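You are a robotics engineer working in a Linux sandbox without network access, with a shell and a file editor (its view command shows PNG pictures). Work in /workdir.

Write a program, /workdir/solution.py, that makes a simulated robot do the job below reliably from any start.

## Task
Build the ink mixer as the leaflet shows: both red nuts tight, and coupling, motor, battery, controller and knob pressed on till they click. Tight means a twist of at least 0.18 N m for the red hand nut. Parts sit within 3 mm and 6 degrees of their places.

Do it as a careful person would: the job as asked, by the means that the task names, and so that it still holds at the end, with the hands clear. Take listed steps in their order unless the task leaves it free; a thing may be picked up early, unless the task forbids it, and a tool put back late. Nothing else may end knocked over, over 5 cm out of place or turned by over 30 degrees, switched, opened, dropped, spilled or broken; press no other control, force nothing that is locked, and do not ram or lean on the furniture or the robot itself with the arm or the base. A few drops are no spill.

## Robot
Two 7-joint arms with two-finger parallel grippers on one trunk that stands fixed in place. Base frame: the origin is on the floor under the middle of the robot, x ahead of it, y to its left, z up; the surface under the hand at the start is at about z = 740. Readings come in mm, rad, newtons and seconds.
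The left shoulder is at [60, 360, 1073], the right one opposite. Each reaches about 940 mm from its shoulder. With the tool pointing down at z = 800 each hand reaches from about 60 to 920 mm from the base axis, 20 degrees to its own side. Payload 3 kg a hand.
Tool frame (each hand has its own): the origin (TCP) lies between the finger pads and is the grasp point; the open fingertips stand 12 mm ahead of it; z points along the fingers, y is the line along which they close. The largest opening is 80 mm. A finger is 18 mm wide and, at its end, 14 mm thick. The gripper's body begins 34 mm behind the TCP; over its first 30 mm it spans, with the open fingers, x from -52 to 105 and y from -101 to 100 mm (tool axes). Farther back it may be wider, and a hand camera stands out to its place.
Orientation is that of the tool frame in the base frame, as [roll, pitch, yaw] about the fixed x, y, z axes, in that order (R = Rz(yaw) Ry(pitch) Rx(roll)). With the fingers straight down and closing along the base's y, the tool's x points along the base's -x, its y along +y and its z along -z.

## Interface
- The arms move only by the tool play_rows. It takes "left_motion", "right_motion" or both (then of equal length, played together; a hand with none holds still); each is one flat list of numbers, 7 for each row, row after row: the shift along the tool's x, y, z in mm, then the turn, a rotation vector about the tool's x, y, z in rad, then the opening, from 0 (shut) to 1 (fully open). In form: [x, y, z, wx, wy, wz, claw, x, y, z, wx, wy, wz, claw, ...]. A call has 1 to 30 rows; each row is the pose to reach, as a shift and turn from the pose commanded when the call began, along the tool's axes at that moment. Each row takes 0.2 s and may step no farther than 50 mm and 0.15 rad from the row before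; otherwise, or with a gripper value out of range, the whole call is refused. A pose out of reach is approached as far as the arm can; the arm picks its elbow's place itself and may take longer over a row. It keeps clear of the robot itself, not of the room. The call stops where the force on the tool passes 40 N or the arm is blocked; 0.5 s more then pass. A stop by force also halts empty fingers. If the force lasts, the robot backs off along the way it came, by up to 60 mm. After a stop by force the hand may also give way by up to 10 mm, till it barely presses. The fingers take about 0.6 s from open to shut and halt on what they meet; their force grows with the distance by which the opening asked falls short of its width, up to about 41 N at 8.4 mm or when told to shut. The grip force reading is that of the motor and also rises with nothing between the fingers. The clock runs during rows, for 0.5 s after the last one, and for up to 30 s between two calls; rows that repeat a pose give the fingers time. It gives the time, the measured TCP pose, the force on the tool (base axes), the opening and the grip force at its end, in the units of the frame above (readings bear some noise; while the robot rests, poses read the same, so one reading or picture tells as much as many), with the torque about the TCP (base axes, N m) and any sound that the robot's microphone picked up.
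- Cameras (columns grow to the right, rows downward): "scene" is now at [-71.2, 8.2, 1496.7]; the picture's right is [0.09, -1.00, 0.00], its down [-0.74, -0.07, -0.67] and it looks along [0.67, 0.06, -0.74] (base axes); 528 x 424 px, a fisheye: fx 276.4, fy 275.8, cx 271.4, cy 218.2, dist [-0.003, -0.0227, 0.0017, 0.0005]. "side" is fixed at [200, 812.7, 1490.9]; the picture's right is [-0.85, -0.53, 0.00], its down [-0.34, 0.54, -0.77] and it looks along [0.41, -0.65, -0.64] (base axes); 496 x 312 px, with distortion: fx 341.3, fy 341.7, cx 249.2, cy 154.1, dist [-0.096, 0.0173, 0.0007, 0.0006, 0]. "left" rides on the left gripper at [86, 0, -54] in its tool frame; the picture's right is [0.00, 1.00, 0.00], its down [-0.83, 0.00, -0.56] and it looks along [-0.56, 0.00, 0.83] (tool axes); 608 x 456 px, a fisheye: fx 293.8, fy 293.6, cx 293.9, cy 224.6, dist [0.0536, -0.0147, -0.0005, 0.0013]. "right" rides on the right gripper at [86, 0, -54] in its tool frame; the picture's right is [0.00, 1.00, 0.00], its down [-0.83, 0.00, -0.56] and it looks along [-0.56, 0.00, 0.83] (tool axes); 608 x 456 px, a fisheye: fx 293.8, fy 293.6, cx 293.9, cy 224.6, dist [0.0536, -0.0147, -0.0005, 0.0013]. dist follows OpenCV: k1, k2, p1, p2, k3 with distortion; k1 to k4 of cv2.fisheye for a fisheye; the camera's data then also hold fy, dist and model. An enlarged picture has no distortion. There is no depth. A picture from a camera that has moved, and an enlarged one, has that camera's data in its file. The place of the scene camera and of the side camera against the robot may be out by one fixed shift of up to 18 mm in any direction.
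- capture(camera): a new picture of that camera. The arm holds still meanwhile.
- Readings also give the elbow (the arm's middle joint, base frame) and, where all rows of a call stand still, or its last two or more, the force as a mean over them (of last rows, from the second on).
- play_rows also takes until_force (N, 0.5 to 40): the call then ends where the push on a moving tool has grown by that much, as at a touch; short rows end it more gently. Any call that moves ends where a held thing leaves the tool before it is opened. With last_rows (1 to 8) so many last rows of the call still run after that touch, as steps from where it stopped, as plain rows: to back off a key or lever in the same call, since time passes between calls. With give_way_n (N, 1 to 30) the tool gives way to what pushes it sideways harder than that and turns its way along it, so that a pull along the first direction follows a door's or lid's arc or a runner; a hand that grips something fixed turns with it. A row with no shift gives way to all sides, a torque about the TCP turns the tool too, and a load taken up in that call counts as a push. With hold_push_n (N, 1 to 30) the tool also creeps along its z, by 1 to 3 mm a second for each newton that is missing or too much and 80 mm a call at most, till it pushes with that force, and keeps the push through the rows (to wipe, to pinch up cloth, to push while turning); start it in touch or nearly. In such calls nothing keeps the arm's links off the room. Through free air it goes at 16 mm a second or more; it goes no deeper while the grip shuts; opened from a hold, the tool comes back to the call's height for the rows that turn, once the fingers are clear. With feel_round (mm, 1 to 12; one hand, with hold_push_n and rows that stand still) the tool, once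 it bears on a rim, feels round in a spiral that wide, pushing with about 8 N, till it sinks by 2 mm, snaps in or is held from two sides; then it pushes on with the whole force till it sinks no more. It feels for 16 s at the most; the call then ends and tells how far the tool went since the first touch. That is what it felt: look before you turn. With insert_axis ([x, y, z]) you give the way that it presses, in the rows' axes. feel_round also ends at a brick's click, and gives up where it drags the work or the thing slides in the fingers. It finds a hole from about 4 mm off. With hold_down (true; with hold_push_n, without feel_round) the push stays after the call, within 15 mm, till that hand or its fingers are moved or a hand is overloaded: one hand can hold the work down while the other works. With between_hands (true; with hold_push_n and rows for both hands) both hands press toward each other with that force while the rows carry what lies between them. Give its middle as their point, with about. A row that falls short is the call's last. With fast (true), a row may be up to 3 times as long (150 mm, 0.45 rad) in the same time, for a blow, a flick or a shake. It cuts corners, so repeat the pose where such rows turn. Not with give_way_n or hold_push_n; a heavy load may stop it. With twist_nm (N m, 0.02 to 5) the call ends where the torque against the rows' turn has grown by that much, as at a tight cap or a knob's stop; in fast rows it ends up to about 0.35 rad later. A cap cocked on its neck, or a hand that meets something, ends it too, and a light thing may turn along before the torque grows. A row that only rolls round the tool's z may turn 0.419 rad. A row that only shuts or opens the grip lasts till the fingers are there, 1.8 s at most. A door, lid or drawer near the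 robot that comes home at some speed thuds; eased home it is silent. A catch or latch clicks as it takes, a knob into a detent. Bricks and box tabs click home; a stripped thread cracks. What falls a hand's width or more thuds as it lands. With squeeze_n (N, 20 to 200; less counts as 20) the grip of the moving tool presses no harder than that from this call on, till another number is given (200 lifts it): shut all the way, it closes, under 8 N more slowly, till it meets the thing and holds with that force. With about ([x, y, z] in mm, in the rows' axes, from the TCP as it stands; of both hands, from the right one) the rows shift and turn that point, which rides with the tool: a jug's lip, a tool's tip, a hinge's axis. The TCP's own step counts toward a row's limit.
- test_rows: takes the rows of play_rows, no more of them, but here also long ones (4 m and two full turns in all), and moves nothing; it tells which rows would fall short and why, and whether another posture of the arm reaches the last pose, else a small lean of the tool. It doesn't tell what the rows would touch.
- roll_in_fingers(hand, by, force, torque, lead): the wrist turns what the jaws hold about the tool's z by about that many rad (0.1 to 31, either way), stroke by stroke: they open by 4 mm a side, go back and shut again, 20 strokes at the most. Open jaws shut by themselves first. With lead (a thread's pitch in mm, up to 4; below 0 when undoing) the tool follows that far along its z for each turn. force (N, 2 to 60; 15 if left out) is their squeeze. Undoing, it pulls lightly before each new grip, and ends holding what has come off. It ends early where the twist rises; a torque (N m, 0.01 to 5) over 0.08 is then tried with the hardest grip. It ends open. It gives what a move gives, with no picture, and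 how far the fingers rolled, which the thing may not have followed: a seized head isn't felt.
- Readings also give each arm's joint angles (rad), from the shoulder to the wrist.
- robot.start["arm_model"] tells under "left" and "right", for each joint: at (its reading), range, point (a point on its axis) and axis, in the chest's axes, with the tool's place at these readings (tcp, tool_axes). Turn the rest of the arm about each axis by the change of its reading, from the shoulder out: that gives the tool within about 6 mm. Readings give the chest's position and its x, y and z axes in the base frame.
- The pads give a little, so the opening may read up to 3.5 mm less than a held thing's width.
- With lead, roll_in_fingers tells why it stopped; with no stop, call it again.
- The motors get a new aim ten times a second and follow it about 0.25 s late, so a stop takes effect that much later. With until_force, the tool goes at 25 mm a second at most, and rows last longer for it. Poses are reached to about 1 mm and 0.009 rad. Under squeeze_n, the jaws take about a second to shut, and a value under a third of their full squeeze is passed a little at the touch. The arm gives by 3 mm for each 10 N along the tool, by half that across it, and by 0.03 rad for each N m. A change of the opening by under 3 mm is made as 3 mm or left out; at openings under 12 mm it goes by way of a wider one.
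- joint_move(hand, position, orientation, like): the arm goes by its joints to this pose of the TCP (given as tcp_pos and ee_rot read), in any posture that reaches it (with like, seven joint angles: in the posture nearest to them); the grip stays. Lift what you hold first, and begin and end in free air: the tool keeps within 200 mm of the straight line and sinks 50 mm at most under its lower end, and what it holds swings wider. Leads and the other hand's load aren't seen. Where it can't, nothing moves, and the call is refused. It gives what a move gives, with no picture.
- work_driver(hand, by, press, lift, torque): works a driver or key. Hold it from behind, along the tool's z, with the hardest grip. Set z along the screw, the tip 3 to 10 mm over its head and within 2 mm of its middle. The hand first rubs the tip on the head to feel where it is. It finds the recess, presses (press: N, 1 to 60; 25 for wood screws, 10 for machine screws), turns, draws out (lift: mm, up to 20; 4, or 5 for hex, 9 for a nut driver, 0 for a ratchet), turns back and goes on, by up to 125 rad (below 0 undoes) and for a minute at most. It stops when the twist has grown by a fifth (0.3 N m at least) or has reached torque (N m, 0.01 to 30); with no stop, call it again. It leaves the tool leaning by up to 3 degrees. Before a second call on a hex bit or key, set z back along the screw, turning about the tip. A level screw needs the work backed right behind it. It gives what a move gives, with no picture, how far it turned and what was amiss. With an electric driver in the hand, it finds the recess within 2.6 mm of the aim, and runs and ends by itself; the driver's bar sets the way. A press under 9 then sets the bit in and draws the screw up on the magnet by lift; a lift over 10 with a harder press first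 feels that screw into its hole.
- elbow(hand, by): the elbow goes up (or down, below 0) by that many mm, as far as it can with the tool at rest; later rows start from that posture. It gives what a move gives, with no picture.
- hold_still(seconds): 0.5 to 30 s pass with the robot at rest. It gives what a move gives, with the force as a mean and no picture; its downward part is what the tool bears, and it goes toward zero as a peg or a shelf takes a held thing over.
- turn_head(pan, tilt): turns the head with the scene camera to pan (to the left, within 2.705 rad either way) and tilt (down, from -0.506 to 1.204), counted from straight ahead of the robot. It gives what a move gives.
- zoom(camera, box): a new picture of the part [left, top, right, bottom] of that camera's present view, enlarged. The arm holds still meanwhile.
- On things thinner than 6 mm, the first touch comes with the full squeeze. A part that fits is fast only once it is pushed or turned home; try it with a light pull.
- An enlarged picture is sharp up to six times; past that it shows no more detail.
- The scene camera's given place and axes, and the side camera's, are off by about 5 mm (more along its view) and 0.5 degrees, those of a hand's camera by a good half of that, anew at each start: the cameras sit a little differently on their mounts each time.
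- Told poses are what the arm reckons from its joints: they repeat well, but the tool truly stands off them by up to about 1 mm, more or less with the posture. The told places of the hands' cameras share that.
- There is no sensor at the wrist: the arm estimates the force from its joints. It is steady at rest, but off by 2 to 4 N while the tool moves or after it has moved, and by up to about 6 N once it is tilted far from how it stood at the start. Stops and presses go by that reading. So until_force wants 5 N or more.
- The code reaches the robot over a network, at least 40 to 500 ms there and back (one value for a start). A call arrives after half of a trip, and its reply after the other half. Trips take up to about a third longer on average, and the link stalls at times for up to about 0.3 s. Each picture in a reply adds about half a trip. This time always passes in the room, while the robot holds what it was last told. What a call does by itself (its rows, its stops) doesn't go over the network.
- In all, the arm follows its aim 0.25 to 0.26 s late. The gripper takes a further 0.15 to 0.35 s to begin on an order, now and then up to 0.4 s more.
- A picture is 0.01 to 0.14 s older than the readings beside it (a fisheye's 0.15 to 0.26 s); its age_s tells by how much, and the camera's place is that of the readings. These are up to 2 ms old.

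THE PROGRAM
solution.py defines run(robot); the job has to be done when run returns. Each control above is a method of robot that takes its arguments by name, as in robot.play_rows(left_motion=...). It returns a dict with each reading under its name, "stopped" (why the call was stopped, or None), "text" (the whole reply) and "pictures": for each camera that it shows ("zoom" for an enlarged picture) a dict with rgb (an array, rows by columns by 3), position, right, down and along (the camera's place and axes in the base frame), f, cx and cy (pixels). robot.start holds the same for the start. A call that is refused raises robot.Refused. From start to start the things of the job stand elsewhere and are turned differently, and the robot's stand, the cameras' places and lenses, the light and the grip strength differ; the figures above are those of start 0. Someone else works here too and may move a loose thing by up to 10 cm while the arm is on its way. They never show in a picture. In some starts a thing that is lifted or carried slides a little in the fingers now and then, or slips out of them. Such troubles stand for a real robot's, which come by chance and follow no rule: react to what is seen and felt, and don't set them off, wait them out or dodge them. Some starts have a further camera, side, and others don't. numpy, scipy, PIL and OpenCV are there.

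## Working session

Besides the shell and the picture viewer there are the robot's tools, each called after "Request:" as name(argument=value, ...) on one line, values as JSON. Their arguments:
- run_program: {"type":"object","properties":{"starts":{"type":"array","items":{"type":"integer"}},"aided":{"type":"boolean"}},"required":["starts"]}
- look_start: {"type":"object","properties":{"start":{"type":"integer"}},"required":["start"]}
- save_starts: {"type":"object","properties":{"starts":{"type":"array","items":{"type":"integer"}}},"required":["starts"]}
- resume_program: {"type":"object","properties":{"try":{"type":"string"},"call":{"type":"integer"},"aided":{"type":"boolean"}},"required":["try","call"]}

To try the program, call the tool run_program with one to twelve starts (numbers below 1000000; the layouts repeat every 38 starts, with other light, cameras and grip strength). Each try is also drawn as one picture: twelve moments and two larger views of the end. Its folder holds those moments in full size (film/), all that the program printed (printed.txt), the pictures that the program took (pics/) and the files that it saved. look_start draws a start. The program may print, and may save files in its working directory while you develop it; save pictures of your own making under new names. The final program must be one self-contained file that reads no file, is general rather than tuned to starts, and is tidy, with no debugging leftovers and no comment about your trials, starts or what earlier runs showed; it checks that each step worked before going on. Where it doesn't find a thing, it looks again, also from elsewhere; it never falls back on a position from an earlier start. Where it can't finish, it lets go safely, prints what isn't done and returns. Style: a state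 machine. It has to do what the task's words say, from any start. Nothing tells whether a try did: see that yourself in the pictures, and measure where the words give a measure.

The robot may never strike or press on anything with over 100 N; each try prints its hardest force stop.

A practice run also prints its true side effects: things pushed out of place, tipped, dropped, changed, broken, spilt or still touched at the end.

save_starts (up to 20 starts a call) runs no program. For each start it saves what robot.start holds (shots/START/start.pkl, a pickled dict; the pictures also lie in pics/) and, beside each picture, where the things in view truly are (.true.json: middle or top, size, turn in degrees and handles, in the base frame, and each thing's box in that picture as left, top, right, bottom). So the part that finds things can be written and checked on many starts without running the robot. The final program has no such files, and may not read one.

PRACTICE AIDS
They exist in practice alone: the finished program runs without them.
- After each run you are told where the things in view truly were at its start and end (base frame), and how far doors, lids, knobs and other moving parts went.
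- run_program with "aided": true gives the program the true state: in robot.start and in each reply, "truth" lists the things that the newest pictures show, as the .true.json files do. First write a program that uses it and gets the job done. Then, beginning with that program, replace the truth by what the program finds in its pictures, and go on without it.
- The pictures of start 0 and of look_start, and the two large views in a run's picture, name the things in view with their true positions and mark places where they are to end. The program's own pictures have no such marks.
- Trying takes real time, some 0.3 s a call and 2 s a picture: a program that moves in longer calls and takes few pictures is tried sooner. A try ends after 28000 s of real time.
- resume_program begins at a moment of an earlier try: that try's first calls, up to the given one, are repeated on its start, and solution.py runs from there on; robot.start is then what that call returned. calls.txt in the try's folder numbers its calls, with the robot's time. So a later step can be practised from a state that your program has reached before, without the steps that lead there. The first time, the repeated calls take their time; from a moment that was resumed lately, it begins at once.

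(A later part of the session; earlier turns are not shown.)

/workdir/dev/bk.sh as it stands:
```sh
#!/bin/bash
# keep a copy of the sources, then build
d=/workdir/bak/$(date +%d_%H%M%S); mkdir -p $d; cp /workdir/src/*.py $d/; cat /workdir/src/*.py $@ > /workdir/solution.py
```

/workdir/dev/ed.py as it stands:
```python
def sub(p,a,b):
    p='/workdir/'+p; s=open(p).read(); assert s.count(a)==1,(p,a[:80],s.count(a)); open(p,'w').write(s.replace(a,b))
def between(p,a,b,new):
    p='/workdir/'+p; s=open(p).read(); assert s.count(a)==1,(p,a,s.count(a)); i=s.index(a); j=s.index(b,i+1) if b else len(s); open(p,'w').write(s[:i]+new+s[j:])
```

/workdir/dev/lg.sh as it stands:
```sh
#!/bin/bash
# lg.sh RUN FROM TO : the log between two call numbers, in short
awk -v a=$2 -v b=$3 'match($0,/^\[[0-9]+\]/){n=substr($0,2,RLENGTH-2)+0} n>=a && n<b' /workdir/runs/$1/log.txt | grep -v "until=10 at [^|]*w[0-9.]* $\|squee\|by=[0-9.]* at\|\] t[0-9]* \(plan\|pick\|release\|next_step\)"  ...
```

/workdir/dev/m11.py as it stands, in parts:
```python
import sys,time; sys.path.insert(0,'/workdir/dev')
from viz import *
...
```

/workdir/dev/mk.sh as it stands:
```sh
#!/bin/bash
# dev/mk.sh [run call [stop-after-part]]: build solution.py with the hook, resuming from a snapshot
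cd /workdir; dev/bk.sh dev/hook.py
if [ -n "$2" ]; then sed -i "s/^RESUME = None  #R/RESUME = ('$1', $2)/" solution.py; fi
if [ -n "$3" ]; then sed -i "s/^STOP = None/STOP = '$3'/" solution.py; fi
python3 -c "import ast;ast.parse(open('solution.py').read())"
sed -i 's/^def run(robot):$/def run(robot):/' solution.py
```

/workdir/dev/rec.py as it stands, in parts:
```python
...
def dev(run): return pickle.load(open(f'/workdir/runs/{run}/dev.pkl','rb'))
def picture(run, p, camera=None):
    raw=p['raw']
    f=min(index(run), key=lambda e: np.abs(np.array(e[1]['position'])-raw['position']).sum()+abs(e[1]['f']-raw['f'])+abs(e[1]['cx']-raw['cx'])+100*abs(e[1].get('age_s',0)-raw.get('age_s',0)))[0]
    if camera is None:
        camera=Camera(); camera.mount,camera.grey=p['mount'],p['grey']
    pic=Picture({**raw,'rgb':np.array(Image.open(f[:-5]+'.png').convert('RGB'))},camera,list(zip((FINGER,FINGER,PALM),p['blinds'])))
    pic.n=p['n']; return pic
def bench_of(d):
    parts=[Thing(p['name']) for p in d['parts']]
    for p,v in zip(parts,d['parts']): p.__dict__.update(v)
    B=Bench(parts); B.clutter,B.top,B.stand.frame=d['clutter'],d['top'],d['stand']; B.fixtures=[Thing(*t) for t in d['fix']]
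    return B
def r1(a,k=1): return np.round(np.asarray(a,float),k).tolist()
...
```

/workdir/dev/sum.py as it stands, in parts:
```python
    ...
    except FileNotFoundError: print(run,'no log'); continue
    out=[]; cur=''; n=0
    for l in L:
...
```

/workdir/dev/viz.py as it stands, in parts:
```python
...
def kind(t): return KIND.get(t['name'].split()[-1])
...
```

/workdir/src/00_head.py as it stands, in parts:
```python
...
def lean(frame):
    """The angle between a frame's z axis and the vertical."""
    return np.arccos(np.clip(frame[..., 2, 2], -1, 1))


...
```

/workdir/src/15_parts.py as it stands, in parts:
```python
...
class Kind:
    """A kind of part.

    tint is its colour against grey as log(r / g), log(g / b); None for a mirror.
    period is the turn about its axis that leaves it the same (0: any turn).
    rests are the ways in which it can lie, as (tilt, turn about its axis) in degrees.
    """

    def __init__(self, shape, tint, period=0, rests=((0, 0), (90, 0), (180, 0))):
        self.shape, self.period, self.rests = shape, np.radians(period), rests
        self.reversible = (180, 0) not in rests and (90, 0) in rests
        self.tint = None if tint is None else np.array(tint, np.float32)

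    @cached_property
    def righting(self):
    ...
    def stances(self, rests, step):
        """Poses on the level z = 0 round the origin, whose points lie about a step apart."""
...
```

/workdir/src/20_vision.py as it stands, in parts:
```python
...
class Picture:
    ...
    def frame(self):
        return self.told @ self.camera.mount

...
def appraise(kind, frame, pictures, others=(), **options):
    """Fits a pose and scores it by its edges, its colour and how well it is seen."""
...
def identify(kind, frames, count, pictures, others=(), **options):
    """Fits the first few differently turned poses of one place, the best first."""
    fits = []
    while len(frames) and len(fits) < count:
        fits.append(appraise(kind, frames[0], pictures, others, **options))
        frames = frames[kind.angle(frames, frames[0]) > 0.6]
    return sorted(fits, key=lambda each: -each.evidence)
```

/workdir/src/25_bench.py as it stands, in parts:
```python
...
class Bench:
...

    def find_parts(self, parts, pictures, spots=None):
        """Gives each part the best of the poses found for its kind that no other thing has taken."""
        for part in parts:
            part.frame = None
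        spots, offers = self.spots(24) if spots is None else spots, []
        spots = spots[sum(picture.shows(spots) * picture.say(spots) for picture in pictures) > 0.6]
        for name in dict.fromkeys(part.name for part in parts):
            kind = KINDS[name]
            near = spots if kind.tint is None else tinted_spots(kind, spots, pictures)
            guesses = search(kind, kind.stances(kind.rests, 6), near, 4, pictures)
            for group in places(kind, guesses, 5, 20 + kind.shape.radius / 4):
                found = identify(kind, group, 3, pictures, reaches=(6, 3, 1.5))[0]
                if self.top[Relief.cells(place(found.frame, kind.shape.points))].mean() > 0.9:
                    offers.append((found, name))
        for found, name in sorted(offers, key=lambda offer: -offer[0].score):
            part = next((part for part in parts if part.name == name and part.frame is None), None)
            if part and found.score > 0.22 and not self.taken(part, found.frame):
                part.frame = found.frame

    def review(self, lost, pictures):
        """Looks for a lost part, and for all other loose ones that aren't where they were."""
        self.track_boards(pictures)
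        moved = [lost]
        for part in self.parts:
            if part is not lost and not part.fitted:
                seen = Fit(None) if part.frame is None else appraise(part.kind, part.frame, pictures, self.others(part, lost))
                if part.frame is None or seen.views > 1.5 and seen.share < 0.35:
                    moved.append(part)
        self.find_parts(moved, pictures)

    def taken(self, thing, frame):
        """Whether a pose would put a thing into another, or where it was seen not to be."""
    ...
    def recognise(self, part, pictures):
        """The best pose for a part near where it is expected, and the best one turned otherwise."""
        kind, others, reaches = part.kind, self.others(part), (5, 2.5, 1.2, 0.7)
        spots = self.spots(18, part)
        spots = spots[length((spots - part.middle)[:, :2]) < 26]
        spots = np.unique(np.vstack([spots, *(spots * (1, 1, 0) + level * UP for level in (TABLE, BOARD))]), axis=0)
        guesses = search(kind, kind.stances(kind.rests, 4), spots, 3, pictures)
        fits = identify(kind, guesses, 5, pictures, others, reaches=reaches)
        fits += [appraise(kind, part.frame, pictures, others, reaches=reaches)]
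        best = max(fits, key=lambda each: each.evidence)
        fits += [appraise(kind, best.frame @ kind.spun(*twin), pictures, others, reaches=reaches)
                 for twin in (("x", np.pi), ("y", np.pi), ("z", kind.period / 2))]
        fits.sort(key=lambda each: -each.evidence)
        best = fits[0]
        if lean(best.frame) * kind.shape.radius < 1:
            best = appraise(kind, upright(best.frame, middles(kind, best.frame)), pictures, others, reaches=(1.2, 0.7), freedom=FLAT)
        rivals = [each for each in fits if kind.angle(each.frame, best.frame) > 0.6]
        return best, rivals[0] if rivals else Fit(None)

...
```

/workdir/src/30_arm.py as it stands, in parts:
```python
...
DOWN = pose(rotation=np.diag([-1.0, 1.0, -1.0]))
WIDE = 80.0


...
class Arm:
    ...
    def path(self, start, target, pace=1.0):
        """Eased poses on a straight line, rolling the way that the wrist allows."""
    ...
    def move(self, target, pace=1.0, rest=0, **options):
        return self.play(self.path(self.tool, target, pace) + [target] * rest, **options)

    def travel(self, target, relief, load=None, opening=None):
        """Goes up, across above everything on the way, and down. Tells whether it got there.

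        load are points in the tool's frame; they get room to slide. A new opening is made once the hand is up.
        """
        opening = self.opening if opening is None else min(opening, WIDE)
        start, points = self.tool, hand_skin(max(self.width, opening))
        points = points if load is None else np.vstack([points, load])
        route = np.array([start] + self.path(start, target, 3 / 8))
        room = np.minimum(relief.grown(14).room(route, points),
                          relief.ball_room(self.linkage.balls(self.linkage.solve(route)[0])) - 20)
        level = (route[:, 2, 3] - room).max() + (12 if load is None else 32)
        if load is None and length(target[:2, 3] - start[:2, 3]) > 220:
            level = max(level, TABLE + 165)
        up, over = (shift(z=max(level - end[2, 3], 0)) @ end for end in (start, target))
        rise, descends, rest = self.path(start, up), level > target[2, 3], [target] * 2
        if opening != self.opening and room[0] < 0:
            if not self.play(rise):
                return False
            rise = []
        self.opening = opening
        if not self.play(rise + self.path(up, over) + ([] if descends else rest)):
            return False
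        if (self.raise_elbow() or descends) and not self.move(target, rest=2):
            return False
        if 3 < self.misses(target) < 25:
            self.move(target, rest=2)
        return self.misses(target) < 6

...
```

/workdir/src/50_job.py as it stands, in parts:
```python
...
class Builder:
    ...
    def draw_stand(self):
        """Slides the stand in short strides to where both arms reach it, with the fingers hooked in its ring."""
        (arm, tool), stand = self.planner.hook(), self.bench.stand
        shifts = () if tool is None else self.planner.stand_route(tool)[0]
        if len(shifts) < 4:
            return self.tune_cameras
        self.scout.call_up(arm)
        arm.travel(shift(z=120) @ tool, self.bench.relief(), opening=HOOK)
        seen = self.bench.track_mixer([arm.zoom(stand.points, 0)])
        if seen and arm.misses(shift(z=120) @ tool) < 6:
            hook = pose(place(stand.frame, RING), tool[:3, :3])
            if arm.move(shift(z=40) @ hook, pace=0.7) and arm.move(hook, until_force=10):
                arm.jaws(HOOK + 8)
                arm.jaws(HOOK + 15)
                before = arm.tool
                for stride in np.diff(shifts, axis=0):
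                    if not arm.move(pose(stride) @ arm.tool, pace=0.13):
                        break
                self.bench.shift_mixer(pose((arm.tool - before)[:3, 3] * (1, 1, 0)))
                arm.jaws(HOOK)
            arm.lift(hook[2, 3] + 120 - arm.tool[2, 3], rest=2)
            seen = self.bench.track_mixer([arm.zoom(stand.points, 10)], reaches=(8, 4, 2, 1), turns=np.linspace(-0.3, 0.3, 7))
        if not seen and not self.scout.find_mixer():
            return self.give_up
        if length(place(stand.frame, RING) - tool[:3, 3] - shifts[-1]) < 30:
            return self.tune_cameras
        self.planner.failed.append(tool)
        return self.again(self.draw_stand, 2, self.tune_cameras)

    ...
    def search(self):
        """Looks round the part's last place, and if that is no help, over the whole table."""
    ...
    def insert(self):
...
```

View /tmp/m.png

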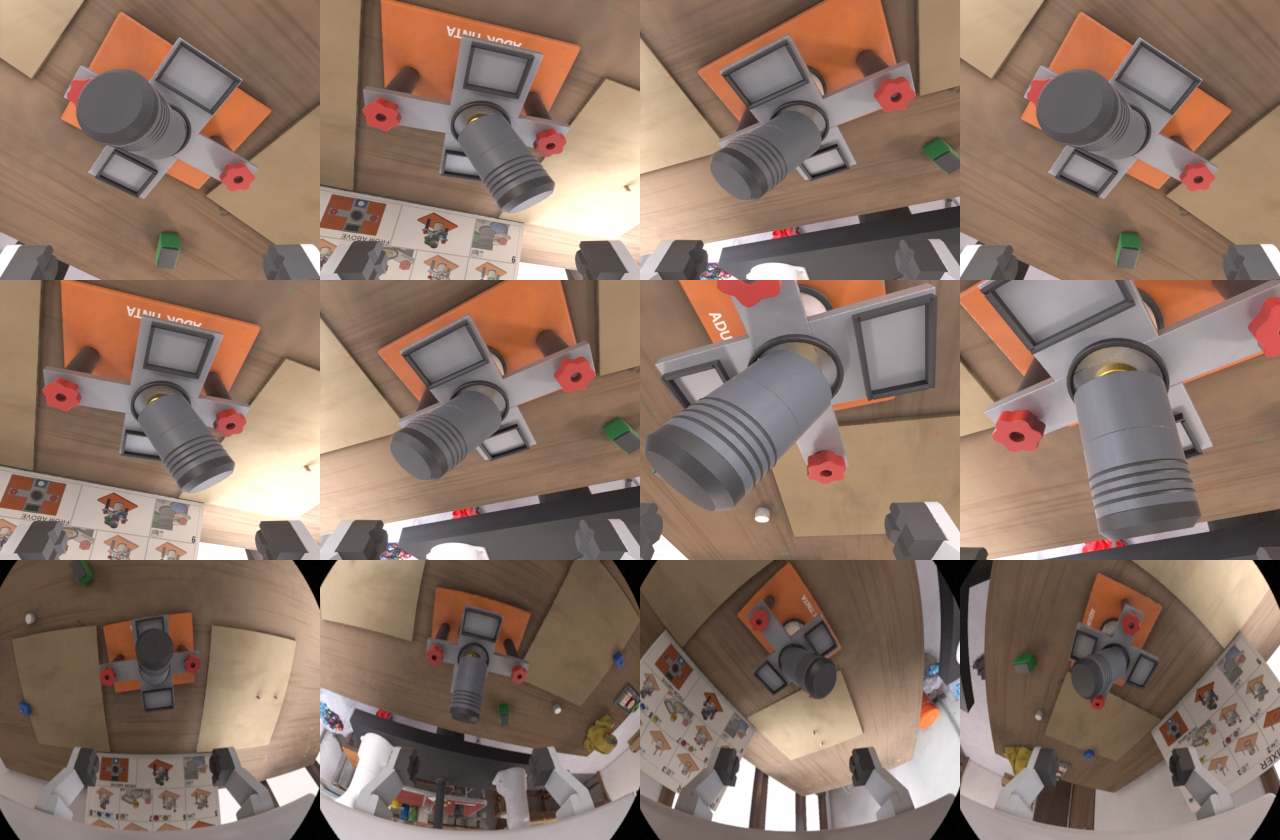

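```bash
cd /workdir && cat > /tmp/ed4.py <<'EOF'
import sys; sys.path.insert(0,'/workdir/dev')
from ed import *
B='src/25_bench.py'
sub('src/15_parts.py','''    rests are the ways in which it can lie, as (tilt, turn about its axis) in degrees.
''','''    rests are the ways in which it can lie, as (tilt, turn about its axis) in degrees; leans those where it is propped up.
''')
sub('src/15_parts.py','''        self.reversible = ''','''        self.leans = tuple(product((25, 55, 125, 155), (0, 90) if period > 90 else (0,)))
        self.reversible = ''')
sub(B,'''    def find_parts(self, parts, pictures, spots=None):
        """Gives each part the best of the poses found for its kind that no other thing has taken."""
        for part in parts:
            part.frame = None
        spots, offers = self.spots(24) if spots is None else spots, []
''','''    def find_parts(self, parts, pictures, propped=None):
        """Gives each part the best of the poses found for its kind that no other thing has taken. One kind may be propped up."""
        for part in parts:
            part.frame = None
        spots, offers = self.spots(24), []
''')
sub(B,'''kind.stances(kind.rests, 6), near''','''kind.stances(kind.rests + kind.leans * (kind is propped), 6), near''')
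sub(B,'self.find_parts(moved, pictures)','self.find_parts(moved, pictures, lost.kind)')
sub(B,'''        guesses = search(kind, kind.stances(kind.rests, 4), spots, 3, pictures)
        fits = identify(kind, guesses, 5, pictures, others, reaches=reaches)
        fits += [appraise(kind, part.frame, pictures, others, reaches=reaches)]
        best = max(fits, key=lambda each: each.evidence)
''','''        fits = [appraise(kind, part.frame, pictures, others, reaches=reaches)]
        for rests in (kind.rests, kind.leans):
            fits += identify(kind, search(kind, kind.stances(rests, 4), spots, 3, pictures), 5, pictures, others, reaches=reaches)
            best = max(fits, key=lambda each: each.evidence)
            if best.score > 0.42:
                break
''')
EOF
python3 /tmp/ed4.py; cat > dev/r7.py <<'EOF'
from rec import *
import time,resource
run=sys.argv[1]
def fs(f): return "%s L%.0f sh%.2f ev%.0f sc%.2f"%(r1(f.frame[:3,3]),np.degrees(lean(f.frame)),f.share,f.evidence,f.score) if f.frame is not None else '-'
for r in dev(run)['recs']:
    if len(sys.argv)>2 and r['n'] not in map(int,sys.argv[2:]): continue
    if r['what'] not in ('recognise','review'): continue
    B=bench_of(r['bench']); P=[picture(run,q) for q in r['pics']]; p=B.parts[r['part']]; t=time.process_time()
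    if r['what']=='recognise':
        a,b=B.recognise(p,P); print(r['n'],p.name,fs(a),'| was',r1(r['best'][:3,3]),'%.1fs'%(time.process_time()-t),flush=True)
    else:
        B.review(p,P); q=bench_of(r['after']).parts[r['part']]
        print(r['n'],'review',p.name,None if p.frame is None else (r1(p.middle),round(np.degrees(lean(p.frame)))),'| was',None if q.frame is None else r1(q.middle),'%.1fs'%(time.process_time()-t),resource.getrusage(resource.RUSAGE_SELF).ru_maxrss//1024,'MB',flush=True)
EOF
python3 dev/r7.py 029_start123 582 592 596 605 631 689
```

```text
582 motor [614.8, 54.1, 754.5] L25 sh0.12 ev-10 sc0.01 | was [619.9, 88.5, 755.9] 1.5s
592 review motor ([600.0, 75.5, 898.6], 32) | was [585.3, 78.0, 895.3] 2.6s 164 MB
596 motor [622.5, 76.8, 864.7] L33 sh0.65 ev308 sc0.43 | was [589.4, 96.4, 769.0] 1.0s
605 review motor ([599.8, 76.1, 898.3], 32) | was None 2.6s 165 MB
631 review motor ([600.4, 75.4, 900.2], 33) | was None 6.6s 257 MB
689 review motor ([600.0, 75.6, 899.7], 34) | was [585.0, 76.1, 893.8] 6.0s 261 MB
```

```bash
cd /workdir && dev/mk.sh 028_start123 541; grep -n "^RESUME" solution.py
```

```text
2117:RESUME = ('028_start123', 541)
```

Request:
resume_program(try="028_start123", call=541)

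```text
start 123: the program ran to its end; ended at 2408 s after 245 calls; force stops 1, the hardest at 57 N; side effects: none; picture: runs/030_start123/film.png
truly, at the start (base frame, mm): mixer stand middle [766.0, 74.0, 801.0], turned -79.0 degrees; mixing beaker middle [819.0, 490.0, 783.0], turned 38.0 degrees; stirring paddle middle [831.0, 396.0, 806.0], turned 151.0 degrees; splash lid middle [766.0, 271.0, 756.0], turned -135.0 degrees; spacer tube middle [698.0, 443.0, 792.0], turned -123.0 degrees; spacer tube middle [625.0, 332.0, 792.0], turned -177.0 degrees; mixer bridge middle [832.0, -240.0, 756.0], turned 173.0 degrees; shaft bush middle [756.0, 354.0, 756.0], turned 103.0 degrees; red hand nut middle [610.0, -27.0, 749.0], turned 29.0 degrees; red hand nut middle [559.0, -235.0, 757.0], turned 179.0 degrees; drive coupling middle [620.0, 513.0, 757.0], turned 43.0 degrees; mixer motor middle [510.0, 198.0, 764.0], turned 57.0 degrees; battery pack middle [665.0, -129.0, 763.0], turned -131.0 degrees; speed controller middle [755.0, -366.0, 763.0], turned -106.0 degrees; speed knob middle [516.0, -270.0, 749.0], turned 169.0 degrees; mixer parts board middle [730.0, 365.0, 752.0], turned -90.0 degrees
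truly, at the end (base frame, mm): mixer stand middle [624.0, 67.0, 801.0], turned -83.0 degrees; mixing beaker middle [623.0, 76.0, 789.0], turned 45.0 degrees; stirring paddle middle [622.0, 75.0, 816.0], turned 168.0 degrees; splash lid middle [623.0, 77.0, 826.0], turned -172.0 degrees; spacer tube middle [634.0, -8.0, 798.0], turned -132.0 degrees; spacer tube middle [615.0, 141.0, 798.0], turned 174.0 degrees; mixer bridge middle [625.0, 67.0, 850.0], turned -83.0 degrees; shaft bush middle [623.0, 76.0, 852.0], turned 140.0 degrees; red hand nut middle [634.0, -7.0, 861.0], turned 19.0 degrees; red hand nut middle [615.0, 141.0, 861.0], turned -166.0 degrees; drive coupling middle [623.0, 76.0, 872.0], turned 49.0 degrees; mixer motor middle [624.0, 76.0, 894.0], turned -165.0 degrees; battery pack middle [679.0, 83.0, 872.0], turned -83.0 degrees; speed controller middle [568.0, 70.0, 868.0], turned -83.0 degrees; speed knob middle [568.0, 70.0, 883.0], turned -178.0 degrees; yellow t-shirt middle [475.0, -633.0, 772.0], its own corners (two of the hem, then the upper outer ends) [[470.0, -554.0, 741.0], [479.0, -626.0, 741.0], [376.0, -682.0, 741.0], [551.0, -578.0, 741.0]], the middle of its top edge [452.0, -717.0, 745.0], 21% lying open
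```

```bash
cd /workdir && python3 dev/sum.py 030; dev/lg.sh 030_start123 565 680 210 | head -60
```

```text
[565] t1818 review 
track_mixer [567, 569, 572] True sh0.49 d[-0.3, 0.1, 0.2] rot[-2.0, 1.0, 3.0]
[572] t1842 locate nut
#578 l  at [637.3, 157.5, 940.0] F[1.0, 0.0, 4.0] w79.7 row 3: the force on the tool passed its limit at 57 N (the readings are from after the stop)
TRAVEL SHORT left miss 25 to [629.0, 154.0, 924.0] tilt 9 joints [0.47, 0.3, -0.12, 2.07, -0.13, 0.65, 1.19]
recognise [575, 579] [616.2, 140.9, 851.7] L0.0 sh0.60 ev58 sc0.45 rival [615.6, 141.0, 876.4] L178.2 sh0.43 ev10 sc0.32
[579] t1859 locate motor
recognise [582, 584] [580.6, 65.6, 760.7] L24.8 sh0.33 ev-2 sc0.00 rival [656.5, 75.8, 822.8] L166.7 sh0.38 ev-4 sc0.00
[584] t1873 search motor
review [586, 588, 591, 593] 
found mot? bat(442,-92 L0) con(755,-367 L2) kno(516,-271 L2)
[593] t1903 locate motor
[593] t1903 search motor
review [595, 597, 599, 601, 603, 605, 608, 610, 612, 614, 616, 621] 
found mot(644,113 L156) bat(442,-92 L0) con(755,-367 L2) kno(516,-271 L2)
[621] t1972 locate motor
recognise [625, 627] [625.8, 75.9, 866.3] L36.6 sh0.66 ev391 sc0.44 rival [651.4, 132.7, 966.8] L154.2 sh0.44 ev60 sc0.29
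STAGE left w48 z63 tilt -13->24 lean 37->0 to [600.0, 310.0]
[634] t2012 set_down motor
measure_hold [637] True sh0.72 d[-0.6, -0.2, 0.2] rot[-1.0, -18.0, -1.0]
#638 l until=8 at [600.6, 310.1, 816.1] F[-1.0, -1.0, 0.0] w46.6 
#639 l until=5 at [600.3, 310.5, 812.4] F[1.0, -2.0, -1.0] w46.6 row 6: TOUCH
[641] t2026 locate motor
recognise [643, 645] [598.3, 308.8, 748.6] L0.1 sh0.75 ev514 sc0.48 rival [598.2, 308.6, 828.1] L179.8 sh0.36 ev-52 sc0.22
SEAT left w48 z53 tilt -0->0 lean 0->0 to [623.0, 76.0]
[652] t2053 carry motor
measure_hold [655] True sh0.69 d[-0.7, -0.3, 0.2] rot[3.0, 6.0, -0.0]
track_mixer [655] True sh0.63 d[-0.2, 0.9, 0.4] rot[6.0, -2.0, 1.0]
[655] t2058 insert motor
#657 l until=7 at [622.9, 76.2, 907.5] F[0.0, 1.0, -0.0] w47.6 row 2: TOUCH
[657] t2064 press motor
#658 l until=30 at [623.3, 75.6, 906.2] F[1.0, -2.0, 3.0] w47.6 heard: snap | row 17: TOUCH
[660] t2070 check motor
track_mixer [662, 664] True sh0.64 d[0.4, -0.6, -0.3] rot[-4.0, 0.0, -0.0]
seat error [-0.1, -0.1, 0.5] [623.3, 76.4, 852.8] L0.0 sh0.69 ev399 sc0.44 fast
[664] t2080 locate battery
recognise [669, 671] [442.0, -92.5, 740.6] L0.0 sh0.87 ev343 sc0.51 rival [441.9, -92.4, 776.9] L179.5 sh0.77 ev187 sc0.43
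SEAT left w50 z30 tilt 15->15 lean 0->0 to [679.0, 83.0]Traceback (most recent call last):
  File "/workdir/dev/sum.py", line 16, in <module>
    if s=='locate' and last=='check': out.append(f'BAD@{n}')
                       ^^^^
NameError: name 'last' is not defined. Did you mean: 'list'?
```

```bash
cd /workdir && cat > /tmp/ed5.py <<'EOF'
import sys; sys.path.insert(0,'/workdir/dev')
from ed import *
sub('src/30_arm.py','and not self.move(target, rest=2):','and not self.move(target, GENTLE, rest=2):')
sub('src/30_arm.py','''            self.move(target, rest=2)
''','''            self.move(target, GENTLE, rest=2)
''')
sub('src/30_arm.py','WIDE = 80.0\n','WIDE, GENTLE = 80.0, 0.33\n')
sub('src/30_arm.py','"""Goes up, across above everything on the way, and down.','"""Goes up, across above everything on the way, and gently down.')
sub('src/50_job.py','hook, pace=0.7)','hook, GENTLE)')
sub('dev/sum.py',"out=[]; cur=''; n=0","out=[]; cur=last=''; n=0")
EOF
python3 /tmp/ed5.py; dev/mk.sh; grep -n "^RESUME" solution.py
```

```text
2117:RESUME = None  #R
```

Request:
run_program(starts=[137,138,141,142,143,144])

```text
start 137: the program ran to its end; ended at 1488 s after 495 calls; force stops 1, the hardest at 40 N; side effects: none; picture: runs/031_start137/film.png
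truly, at the start (base frame, mm): mixer stand middle [741.0, 165.0, 801.0], turned 83.0 degrees; mixing beaker middle [639.0, 635.0, 780.0], turned -64.0 degrees; stirring paddle middle [789.0, 452.0, 806.0], turned 11.0 degrees; splash lid middle [719.0, 333.0, 756.0], turned -7.0 degrees; spacer tube middle [720.0, 640.0, 784.0], turned -130.0 degrees; spacer tube middle [690.0, 544.0, 792.0], turned 113.0 degrees; mixer bridge middle [805.0, -100.0, 756.0], turned -90.0 degrees; shaft bush middle [747.0, 522.0, 756.0], turned 20.0 degrees; red hand nut middle [617.0, -36.0, 757.0], turned -133.0 degrees; red hand nut middle [607.0, -152.0, 757.0], turned -9.0 degrees; drive coupling middle [465.0, 482.0, 749.0], turned -63.0 degrees; mixer motor middle [580.0, 365.0, 772.0], turned -34.0 degrees; battery pack middle [690.0, -225.0, 768.0], turned -90.0 degrees; speed controller middle [683.0, -135.0, 763.0], turned 96.0 degrees; speed knob middle [556.0, -299.0, 752.0], turned 4.0 degrees; mixer parts board middle [730.0, 465.0, 752.0], turned -90.0 degrees
truly, at the end (base frame, mm): mixer stand middle [543.0, 166.0, 801.0], turned 86.0 degrees; mixing beaker middle [542.0, 155.0, 789.0], turned -69.0 degrees; stirring paddle middle [540.0, 155.0, 816.0], turned 12.0 degrees; splash lid middle [541.0, 155.0, 826.0], turned -11.0 degrees; spacer tube middle [548.0, 241.0, 798.0], turned -135.0 degrees; spacer tube middle [537.0, 91.0, 798.0], turned 108.0 degrees; mixer bridge middle [542.0, 166.0, 850.0], turned 86.0 degrees; shaft bush middle [541.0, 155.0, 852.0], turned 71.0 degrees; red hand nut middle [549.0, 241.0, 861.0], turned -172.0 degrees; red hand nut middle [537.0, 91.0, 861.0], turned -49.0 degrees; drive coupling middle [540.0, 155.0, 872.0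], turned -64.0 degrees; mixer motor middle [542.0, 156.0, 894.0], turned 123.0 degrees; battery pack middle [486.0, 161.0, 872.0], turned -95.0 degrees; speed controller middle [597.0, 152.0, 868.0], turned -94.0 degrees; speed knob middle [597.0, 152.0, 883.0], turned 74.0 degrees; yellow t-shirt middle [474.0, -533.0, 772.0], its own corners (two of the hem, then the upper outer ends) [[470.0, -454.0, 741.0], [478.0, -526.0, 741.0], [376.0, -582.0, 741.0], [551.0, -478.0, 741.0]], the middle of its top edge [452.0, -617.0, 745.0], 21% lying open

start 138: the program ran to its end; ended at 1012 s after 390 calls; force stops 0; side effects: im spacer on the floor; picture: runs/031_start138/film.png
truly, at the start (base frame, mm): mixer stand middle [644.0, 64.0, 801.0], turned -175.0 degrees; mixing beaker middle [675.0, 355.0, 783.0], turned -1.0 degrees; stirring paddle middle [568.0, 609.0, 753.0], turned -153.0 degrees; splash lid middle [726.0, 271.0, 756.0], turned -167.0 degrees; spacer tube middle [759.0, 368.0, 792.0], turned 50.0 degrees; spacer tube middle [719.0, 497.0, 792.0], turned 51.0 degrees; mixer bridge middle [755.0, -200.0, 756.0], turned -90.0 degrees; shaft bush middle [694.0, 433.0, 756.0], turned 53.0 degrees; red hand nut middle [459.0, -120.0, 749.0], turned -119.0 degrees; red hand nut middle [432.0, -241.0, 749.0], turned -35.0 degrees; drive coupling middle [474.0, 357.0, 749.0], turned -101.0 degrees; mixer motor middle [570.0, 224.0, 772.0], turned 78.0 degrees; battery pack middle [679.0, -356.0, 763.0], turned -145.0 degrees; speed controller middle [625.0, -155.0, 763.0], turned -90.0 degrees; speed knob middle [542.0, -365.0, 757.0], turned -169.0 degrees; mixer parts board middle [680.0, 365.0, 752.0], turned -90.0 degrees
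truly, at the end (base frame, mm): mixer stand middle [610.0, 40.0, 801.0], turned -177.0 degrees; mixing beaker middle [621.0, 40.0, 789.0], turned 3.0 degrees; stirring paddle middle [620.0, 41.0, 816.0], turned 3.0 degrees; splash lid middle [620.0, 41.0, 826.0], turned -117.0 degrees; spacer tube middle [472.0, -117.0, 12.0], turned -7.0 degrees; spacer tube middle [685.0, 44.0, 798.0], turned 54.0 degrees; mixer bridge middle [755.0, -200.0, 756.0], turned -90.0 degrees; shaft bush middle [694.0, 433.0, 756.0], turned 53.0 degrees; red hand nut middle [459.0, -120.0, 749.0], turned -119.0 degrees; red hand nut middle [432.0, -241.0, 749.0], turned -35.0 degrees; drive coupling middle [474.0, 357.0, 749.0], turned -101.0 degrees; mixer motor middle [568.0, 227.0, 772.0], turned 125.0 degrees; battery pack middle [679.0, -356.0, 763.0], turned -145.0 degrees; speed controller middle [625.0, -155.0, 763.0], turned -90.0 degrees; speed knob middle [542.0, -365.0, 757.0], turned -169.0 degrees; yellow t-shirt middle [424.0, -633.0, 772.0], its own corners (two of the hem, then the upper outer ends) [[420.0, -554.0, 741.0], [428.0, -626.0, 741.0], [326.0, -682.0, 741.0], [501.0, -578.0, 741.0]], the middle of its top edge [402.0, -717.0, 745.0], 21% lying open
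Not done: spacer, bridge, bush, nut, nut, coupling, motor, battery, controller, knob

start 141: the program ran to its end; ended at 1696 s after 519 calls; force stops 1, the hardest at 40 N; side effects: none; picture: runs/031_start141/film.png
truly, at the start (base frame, mm): mixer stand middle [743.0, 10.0, 801.0], turned -97.0 degrees; mixing beaker middle [828.0, 447.0, 783.0], turned 171.0 degrees; stirring paddle middle [644.0, 273.0, 806.0], turned -59.0 degrees; splash lid middle [746.0, 179.0, 756.0], turned -5.0 degrees; spacer tube middle [759.0, 483.0, 784.0], turned -48.0 degrees; spacer tube middle [704.0, 505.0, 784.0], turned -97.0 degrees; mixer bridge middle [799.0, -274.0, 756.0], turned -92.0 degrees; shaft bush middle [630.0, 371.0, 756.0], turned -127.0 degrees; red hand nut middle [590.0, -83.0, 749.0], turned 127.0 degrees; red hand nut middle [481.0, -250.0, 749.0], turned 114.0 degrees; drive coupling middle [578.0, 377.0, 757.0], turned -13.0 degrees; mixer motor middle [610.0, 187.0, 772.0], turned -19.0 degrees; battery pack middle [691.0, -415.0, 763.0], turned 104.0 degrees; speed controller middle [590.0, -223.0, 763.0], turned -17.0 degrees; speed knob middle [620.0, -291.0, 757.0], turned -66.0 degrees; mixer parts board middle [730.0, 315.0, 752.0], turned -90.0 degrees
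truly, at the end (base frame, mm): mixer stand middle [610.0, 7.0, 801.0], turned -99.0 degrees; mixing beaker middle [612.0, 17.0, 789.0], turned 102.0 degrees; stirring paddle middle [613.0, 16.0, 816.0], turned -54.0 degrees; splash lid middle [612.0, 17.0, 826.0], turned -15.0 degrees; spacer tube middle [598.0, -67.0, 798.0], turned -41.0 degrees; spacer tube middle [621.0, 81.0, 798.0], turned -92.0 degrees; mixer bridge middle [610.0, 7.0, 850.0], turned -99.0 degrees; shaft bush middle [612.0, 16.0, 852.0], turned -114.0 degrees; red hand nut middle [621.0, 81.0, 861.0], turned -172.0 degrees; red hand nut middle [598.0, -67.0, 861.0], turned 127.0 degrees; drive coupling middle [613.0, 16.0, 872.0], turned -9.0 degrees; mixer motor middle [612.0, 17.0, 894.0], turned 57.0 degrees; battery pack middle [667.0, 8.0, 872.0], turned 81.0 degrees; speed controller middle [556.0, 25.0, 868.0], turned 81.0 degrees; speed knob middle [556.0, 25.0, 883.0], turned -65.0 degrees; yellow t-shirt middle [474.0, -683.0, 772.0], its own corners (two of the hem, then the upper outer ends) [[470.0, -604.0, 741.0], [478.0, -676.0, 741.0], [376.0, -732.0, 741.0], [551.0, -628.0, 741.0]], the middle of its top edge [452.0, -767.0, 745.0], 21% lying open

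start 142: the program ran to its end; ended at 1628 s after 572 calls; force stops 0; side effects: none; picture: runs/031_start142/film.png
truly, at the start (base frame, mm): mixer stand middle [776.0, 220.0, 801.0], turned -96.0 degrees; mixing beaker middle [726.0, 477.0, 783.0], turned -43.0 degrees; stirring paddle middle [810.0, 557.0, 806.0], turned -61.0 degrees; splash lid middle [841.0, 386.0, 756.0], turned -171.0 degrees; spacer tube middle [826.0, 471.0, 792.0], turned 60.0 degrees; spacer tube middle [744.0, 687.0, 784.0], turned -117.0 degrees; mixer bridge middle [805.0, -50.0, 756.0], turned -90.0 degrees; shaft bush middle [721.0, 563.0, 756.0], turned 97.0 degrees; red hand nut middle [526.0, 86.0, 749.0], turned -125.0 degrees; red hand nut middle [510.0, -114.0, 749.0], turned 27.0 degrees; drive coupling middle [505.0, 552.0, 749.0], turned 148.0 degrees; mixer motor middle [599.0, 408.0, 772.0], turned 34.0 degrees; battery pack middle [685.0, -200.0, 763.0], turned 145.0 degrees; speed controller middle [665.0, 43.0, 763.0], turned 22.0 degrees; speed knob middle [491.0, -48.0, 749.0], turned 22.0 degrees; mixer parts board middle [730.0, -75.0, 744.0], turned -90.0 degrees
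truly, at the end (base frame, mm): mixer stand middle [540.0, 238.0, 801.0], turned -90.0 degrees; mixing beaker middle [540.0, 248.0, 789.0], turned -73.0 degrees; stirring paddle middle [540.0, 248.0, 816.0], turned -60.0 degrees; splash lid middle [541.0, 248.0, 826.0], turned -51.0 degrees; spacer tube middle [540.0, 163.0, 798.0], turned 30.0 degrees; spacer tube middle [540.0, 313.0, 798.0], turned -117.0 degrees; mixer bridge middle [540.0, 238.0, 850.0], turned -90.0 degrees; shaft bush middle [541.0, 247.0, 852.0], turned 127.0 degrees; red hand nut middle [539.0, 163.0, 861.0], turned -167.0 degrees; red hand nut middle [540.0, 313.0, 861.0], turned -43.0 degrees; drive coupling middle [540.0, 248.0, 872.0], turned -31.0 degrees; mixer motor middle [540.0, 248.0, 894.0], turned 112.0 degrees; battery pack middle [596.0, 248.0, 872.0], turned -90.0 degrees; speed controller middle [484.0, 248.0, 868.0], turned -90.0 degrees; speed knob middle [484.0, 248.0, 883.0], turned 27.0 degrees; yellow t-shirt middle [475.0, -483.0, 772.0], its own corners (two of the hem, then the upper outer ends) [[470.0, -404.0, 741.0], [479.0, -476.0, 741.0], [376.0, -532.0, 741.0], [551.0, -428.0, 741.0]], the middle of its top edge [452.0, -567.0, 745.0], 21% lying open

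start 143: the program crashed; ended at 739 s after 409 calls; force stops 0; side effects: none; picture: runs/031_start143/film.png
truly, at the start (base frame, mm): mixer stand middle [748.0, 171.0, 801.0], turned 159.0 degrees; mixing beaker middle [830.0, 550.0, 783.0], turned -90.0 degrees; stirring paddle middle [795.0, 453.0, 806.0], turned 113.0 degrees; splash lid middle [779.0, 361.0, 756.0], turned 132.0 degrees; spacer tube middle [670.0, 563.0, 792.0], turned -160.0 degrees; spacer tube middle [687.0, 465.0, 792.0], turned -61.0 degrees; mixer bridge middle [805.0, -100.0, 756.0], turned -90.0 degrees; shaft bush middle [746.0, 612.0, 756.0], turned 72.0 degrees; red hand nut middle [569.0, 43.0, 754.0], turned 180.0 degrees; red hand nut middle [411.0, -78.0, 749.0], turned 134.0 degrees; drive coupling middle [494.0, 453.0, 749.0], turned -15.0 degrees; mixer motor middle [508.0, 294.0, 764.0], turned -175.0 degrees; battery pack middle [749.0, -289.0, 760.0], turned -173.0 degrees; speed controller middle [681.0, -116.0, 763.0], turned 133.0 degrees; speed knob middle [571.0, -268.0, 757.0], turned 31.0 degrees; mixer parts board middle [730.0, -125.0, 744.0], turned -90.0 degrees
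truly, at the end (base frame, mm): mixer stand middle [537.0, 205.0, 801.0], turned 165.0 degrees; mixing beaker middle [547.0, 202.0, 789.0], turned -165.0 degrees; stirring paddle middle [547.0, 203.0, 816.0], turned 120.0 degrees; splash lid middle [547.0, 203.0, 826.0], turned -167.0 degrees; spacer tube middle [465.0, 224.0, 798.0], turned -159.0 degrees; spacer tube middle [610.0, 185.0, 798.0], turned -70.0 degrees; mixer bridge middle [805.0, -100.0, 756.0], turned -90.0 degrees; shaft bush middle [746.0, 612.0, 756.0], turned 72.0 degrees; red hand nut middle [569.0, 43.0, 754.0], turned 180.0 degrees; red hand nut middle [411.0, -78.0, 749.0], turned 134.0 degrees; drive coupling middle [494.0, 453.0, 749.0], turned -15.0 degrees; mixer motor middle [499.0, -170.0, 782.0], turned -91.0 degrees; battery pack middle [749.0, -289.0, 760.0], turned -173.0 degrees; speed controller middle [681.0, -116.0, 763.0], turned 133.0 degrees; speed knob middle [571.0, -268.0, 757.0], turned 31.0 degrees; tag bundle middle [675.0, -470.0, 754.0], turned -90.0 degrees
Traceback (most recent call last):
  File "solution.py", line 2213, in run
    state = state()
  File "solution.py", line 1837, in search
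    self.bench.review(part, pictures)
    ~~~~~~~~~~~~~~~~~^^^^^^^^^^^^^^^^
  File "solution.py", line 2158, in g
    r = f(self, *a, **k); rec["after"] = _bench(B); _recs.append(rec)
  File "solution.py", line 1050, in review
    self.find_parts(moved, pictures, lost.kind)
    ~~~~~~~~~~~~~~~^^^^^^^^^^^^^^^^^^^^^^^^^^^^
  File "solution.py", line 1031, in find_parts
    guesses = search(kind, kind.stances(kind.rests + kind.leans * (kind is propped), 6), near, 4, pictures)
  File "solution.py", line 773, in search
    frames[..., :3, 3] += spots[:, None]
ValueError: operands could not be broadcast together with shapes (0,683,3) (0,1,2178,3) (0,683,3)

start 144: the program ran to its end; ended at 1553 s after 504 calls; force stops 0; side effects: none; picture: runs/031_start144/film.png
truly, at the start (base frame, mm): mixer stand middle [738.0, 163.0, 801.0], turned -101.0 degrees; mixing beaker middle [743.0, 515.0, 783.0], turned -76.0 degrees; stirring paddle middle [780.0, 445.0, 806.0], turned -90.0 degrees; splash lid middle [747.0, 340.0, 756.0], turned -142.0 degrees; spacer tube middle [656.0, 544.0, 792.0], turned -33.0 degrees; spacer tube middle [641.0, 489.0, 792.0], turned 82.0 degrees; mixer bridge middle [755.0, -100.0, 756.0], turned -90.0 degrees; shaft bush middle [597.0, 588.0, 756.0], turned -55.0 degrees; red hand nut middle [476.0, 6.0, 749.0], turned -81.0 degrees; red hand nut middle [438.0, -214.0, 749.0], turned -82.0 degrees; drive coupling middle [521.0, 614.0, 757.0], turned 51.0 degrees; mixer motor middle [541.0, 410.0, 772.0], turned 110.0 degrees; battery pack middle [706.0, -257.0, 763.0], turned 112.0 degrees; speed controller middle [596.0, -54.0, 763.0], turned 54.0 degrees; speed knob middle [626.0, -143.0, 757.0], turned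 23.0 degrees; mixer parts board middle [680.0, -125.0, 744.0], turned -90.0 degrees
truly, at the end (base frame, mm): mixer stand middle [533.0, 166.0, 801.0], turned -104.0 degrees; mixing beaker middle [536.0, 175.0, 789.0], turned -90.0 degrees; stirring paddle middle [536.0, 175.0, 816.0], turned -89.0 degrees; splash lid middle [536.0, 175.0, 826.0], turned -141.0 degrees; spacer tube middle [515.0, 93.0, 798.0], turned -30.0 degrees; spacer tube middle [551.0, 239.0, 798.0], turned 82.0 degrees; mixer bridge middle [534.0, 166.0, 850.0], turned -104.0 degrees; shaft bush middle [536.0, 175.0, 852.0], turned -58.0 degrees; red hand nut middle [516.0, 93.0, 861.0], turned -118.0 degrees; red hand nut middle [551.0, 239.0, 861.0], turned -123.0 degrees; drive coupling middle [536.0, 175.0, 872.0], turned 46.0 degrees; mixer motor middle [536.0, 176.0, 894.0], turned 99.0 degrees; battery pack middle [591.0, 163.0, 872.0], turned 77.0 degrees; speed controller middle [482.0, 189.0, 868.0], turned 76.0 degrees; speed knob middle [482.0, 189.0, 883.0], turned 28.0 degrees; yellow t-shirt middle [425.0, -533.0, 772.0], its own corners (two of the hem, then the upper outer ends) [[420.0, -454.0, 741.0], [429.0, -526.0, 741.0], [326.0, -582.0, 741.0], [501.0, -478.0, 741.0]], the middle of its top edge [402.0, -617.0, 745.0], 21% lying open
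```

```bash
cd /workdir && python3 dev/sum.py 031; dev/lg.sh 031_start138 130 260 220 | head -50
```

```text
031_start137 t1483 DRAW_STAND@27 FORCE beak@77 padd@112 lid@136 spac@159 brid@205 f bush@232 nut@257 f f coup@315 moto@338 S batt@381 cont@407 knob@439 S FINISH@494 
031_start138 t1004 DRAW_STAND@27 beak@61 padd@89 S lid@130 spac@153 slid15/220 f f heard:thud BAD@202 SEARCH@206 SEARCH@225 NOPLAN MAKE_ROOM@238 brid@238 NOPLAN spac@242 SEARCH@250 SEARCH@285 SEARCH@303 SEARCH@318 SEARCH@345 SEARCH@380 GIVE_UP@389 FINISH@389 ['Not done: spacer, bridge, bush, nut, nut, coupling, motor, battery, controller, knob']
031_start141 t1686 nut@27 S DRAW_STAND@46 FORCE beak@89 padd@121 lid@142 spac@165 brid@214 bush@237 nut@262 f f coup@318 SEARCH@325 moto@356 S batt@403 S cont@450 knob@479 f FINISH@517 
031_start142 t1623 DRAW_STAND@27 trackFalse DRAW_STAND@72 beak@105 padd@139 lid@161 spac@189 brid@236 REACH bush@267 nut@291 f f coup@355 S S moto@415 S batt@458 S cont@506 knob@536 FINISH@571 
031_start143 t710 moto@27 S REACH DRAW_STAND@50 REACH REFUSED short627 REACH trackFalse REACH REFUSED short622 REACH REFUSED short618 REACH REFUSED short614 REACH REFUSED short611 DRAW_STAND@106 REACH REFUSED short607 REACH REFUSED short605 REACH REFUSED short506 REACH REACH REACH REFUSED short784 REACH REFUSED short328 REACH REACH REACH REFUSED short733 REACH REACH REACH REFUSED short362 REACH REACH REACH REFUSED short718 REACH REFUSED short516 tuneFalse REACH REACH REACH REFUSED short690 REACH REACH REACH REFUSED short668 UNTWIST REACH REACH REACH REFUSED short646 beak@172 REACH REACH REACH REFUSED short624 REACH REACH REACH REFUSED short603 REACH REACH REACH REFUSED short583 REACH REACH REACH REFUSED short564 REACH REACH REACH REFUSED short545 REACH REACH REACH REFUSED short526 REACH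 REACH REACH REFUSED short509 padd@231 REACH REACH REACH REFUSED short493 REACH REACH REACH REFUSED short477 REACH REACH REACH REFUSED short461 REACH REACH REACH REFUSED short445 REACH short436 lid@270 REACH short426 REACH short416 REACH short408 REACH short405 REACH short400 spac@298 REACH short394 REACH short390 REACH short386 slid16/1 REACH short381 REACH short377 REACH short372 REACH short365 REACH short360 f REACH short358 REACH short354 brid@357 REACH short350 REACH REACH REACH REFUSED short395 REACH REACH REACH short356 REACH REFUSED short600 REACH REACH REACH short342 REACH REACH REACH REFUSED short444 REACH REACH REACH short339 REACH REACH REACH short351 SEARCH@381 REACH REACH REACH short349 REACH REACH REACH short281 REACH REACH REACH short342 REACH REACH REACH short290 REACH REACH REACH short342 REACH REACH REACH REFUSED short378 REACH REACH REACH short337 REACH REFUSED short575 REACH REFUSED short349 REACH REFUSED short384 ['ValueError: operands could not be broadcast together with shapes (0,683,3) (0,1,2178,3) (0,683,3)']
031_start144 t1548 DRAW_STAND@27 beak@78 padd@117 lid@139 spac@162 brid@207 bush@231 nut@256 UNTWIST f slid3/30 f coup@321 f moto@347 S batt@391 S f cont@439 knob@470 FINISH@503 
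[130] t327 locate lid
recognise [133, 135] [725.8, 269.8, 748.3] L0.1 sh0.81 ev205 sc0.61 rival [725.8, 269.9, 770.1] L179.1 sh0.49 ev71 sc0.37
SEAT left w58 z22 tilt 15->15 lean 0->0 to [620.0, 40.0]
[141] t356 carry lid
measure_hold [144] True sh0.88 d[-0.1, 0.3, -0.7] rot[-1.0, -10.0, -0.0]
track_mixer [144] True sh0.73 d[0.2, 0.1, 0.6] rot[1.0, 2.0, -2.0]
[144] t361 insert lid
#146 l until=7 at [618.7, 40.5, 881.0] F[0.0, -0.0, -3.0] w55.1 
#147 l until=7 at [620.7, 40.2, 843.1] F[0.0, -1.0, -1.0] w55.1 row 3: TOUCH
[149] t370 check lid
track_mixer [151, 153] True sh0.80 d[-0.5, -0.2, -0.5] rot[1.0, 0.0, 1.0]
seat error [0.3, -0.6, -0.3] [619.3, 40.3, 818.5] L0.0 sh0.83 ev195 sc0.59 
[153] t382 locate spacer
recognise [156, 158] [718.5, 496.6, 749.1] L0.1 sh0.72 ev131 sc0.47 rival [644.5, 503.3, 742.3] L81.9 sh0.31 ev-38 sc0.15
SEAT left w24 z78 tilt -0->0 lean 0->0 to [684.0, 43.0]
[164] t406 carry spacer
measure_hold [167] True sh0.79 d[-1.5, 0.1, 0.9] rot[0.0, 10.0, -0.0]
track_mixer [167] True sh0.65 d[0.3, 0.6, -0.3] rot[1.0, -1.0, -5.0]
[167] t412 insert spacer
#169 l until=7 at [684.0, 43.2, 832.9] F[0.0, -2.0, -4.0] w23.8 
[171] t422 check spacer
track_mixer [173, 176] True sh0.70 d[-0.4, -0.3, 0.8] rot[-2.0, 0.0, 1.0]
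seat error [-0.3, -0.3, -0.6] [684.3, 43.4, 754.5] L0.1 sh0.78 ev136 sc0.40 
[176] t432 locate spacer
recognise [179, 181] [758.8, 367.0, 748.7] L0.0 sh0.95 ev225 sc0.62 rival [771.4, 374.8, 750.5] L88.7 sh0.27 ev-54 sc0.16
SEAT left w24 z78 tilt 0->0 lean 0->0 to [534.0, 36.0]
[187] t458 carry spacer
measure_hold [190] True sh0.41 d[-7.6, -0.1, 15.3] rot[-0.0, -220.0, -0.0]
track_mixer [190] True sh0.60 d[0.3, 0.4, -0.0] rot[2.0, -0.0, 1.0]
[190] t464 insert spacer
#192 l until=7 at [535.8, 34.2, 894.0] F[-0.0, -1.0, -3.0] w22.3 row 4: TOUCH
#193 l hold_=10 feel_=4 at [531.8, 39.1, 883.4] F[1.0, 0.0, -2.0] w22.3 went: [-4.0, 5.6, -7.9] | row 3: SANK
#194 l until=7 at [531.6, 39.6, 882.9] F[0.0, -0.0, -3.0] w22.3 row 1: TOUCH
#195 l hold_=10 feel_=4 at [527.8, 43.2, 831.5] F[1.0, -1.0, -3.0] w22.3 went: [-4.1, 3.3, -51.4] | row 3: SANK
#196 l until=7 at [527.0, 45.1, 847.4] F[-0.0, 0.0, -4.0] w22.3 
[198] t488 check spacer
#199 l  at [535.1, 38.8, 893.6] F[-0.0, 0.0, -4.0] w79.9 heard: thud
track_mixer [200, 202] True sh0.74 d[-0.2, -0.8, -0.3] rot[-1.0, 1.0, 1.0]
seat error [0.0, 0.0, 0.0] [534.5, 35.6, 752.5] L0.0 sh0.16 ev-73 sc0.07 
[202] t497 locate spacer
recognise [204, 206] [516.6, 15.8, 748.0] L87.0 sh0.52 ev20 sc0.13 rival [553.9, 36.2, 754.6] L0.1 sh0.37 ev-11 sc0.16
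[206] t510 search spacer
review [208, 210, 213, 216] 
found spa(724,-188 L90) bri(755,-199 L0) bus(694,432 L5) nut(459,-120 L3) nut(432,-240 L1) cou(475,357 L2) mot(570,224 L89) bat(679,-356 L89) con(625,-155 L0) kno(542,-365 L1)
[216] t541 locate spacer
recognise [220, 225] [768.5, -167.3, 751.5] L88.9 sh0.40 ev-0 sc0.12 rival [725.8, -215.6, 756.4] L57.1 sh0.37 ev-13 sc0.21
[225] t565 search spacer
review [228, 230, 232, 234] 
found spa(863,-108 L87) bri(755,-199 L0) bus(694,432 L5) nut(459,-120 L3) nut(432,-240 L1) cou(475,357 L2) mot(570,224 L89) bat(679,-356 L89) con(625,-155 L0) kno(542,-365 L1)
[234] t591 locate spacer
```

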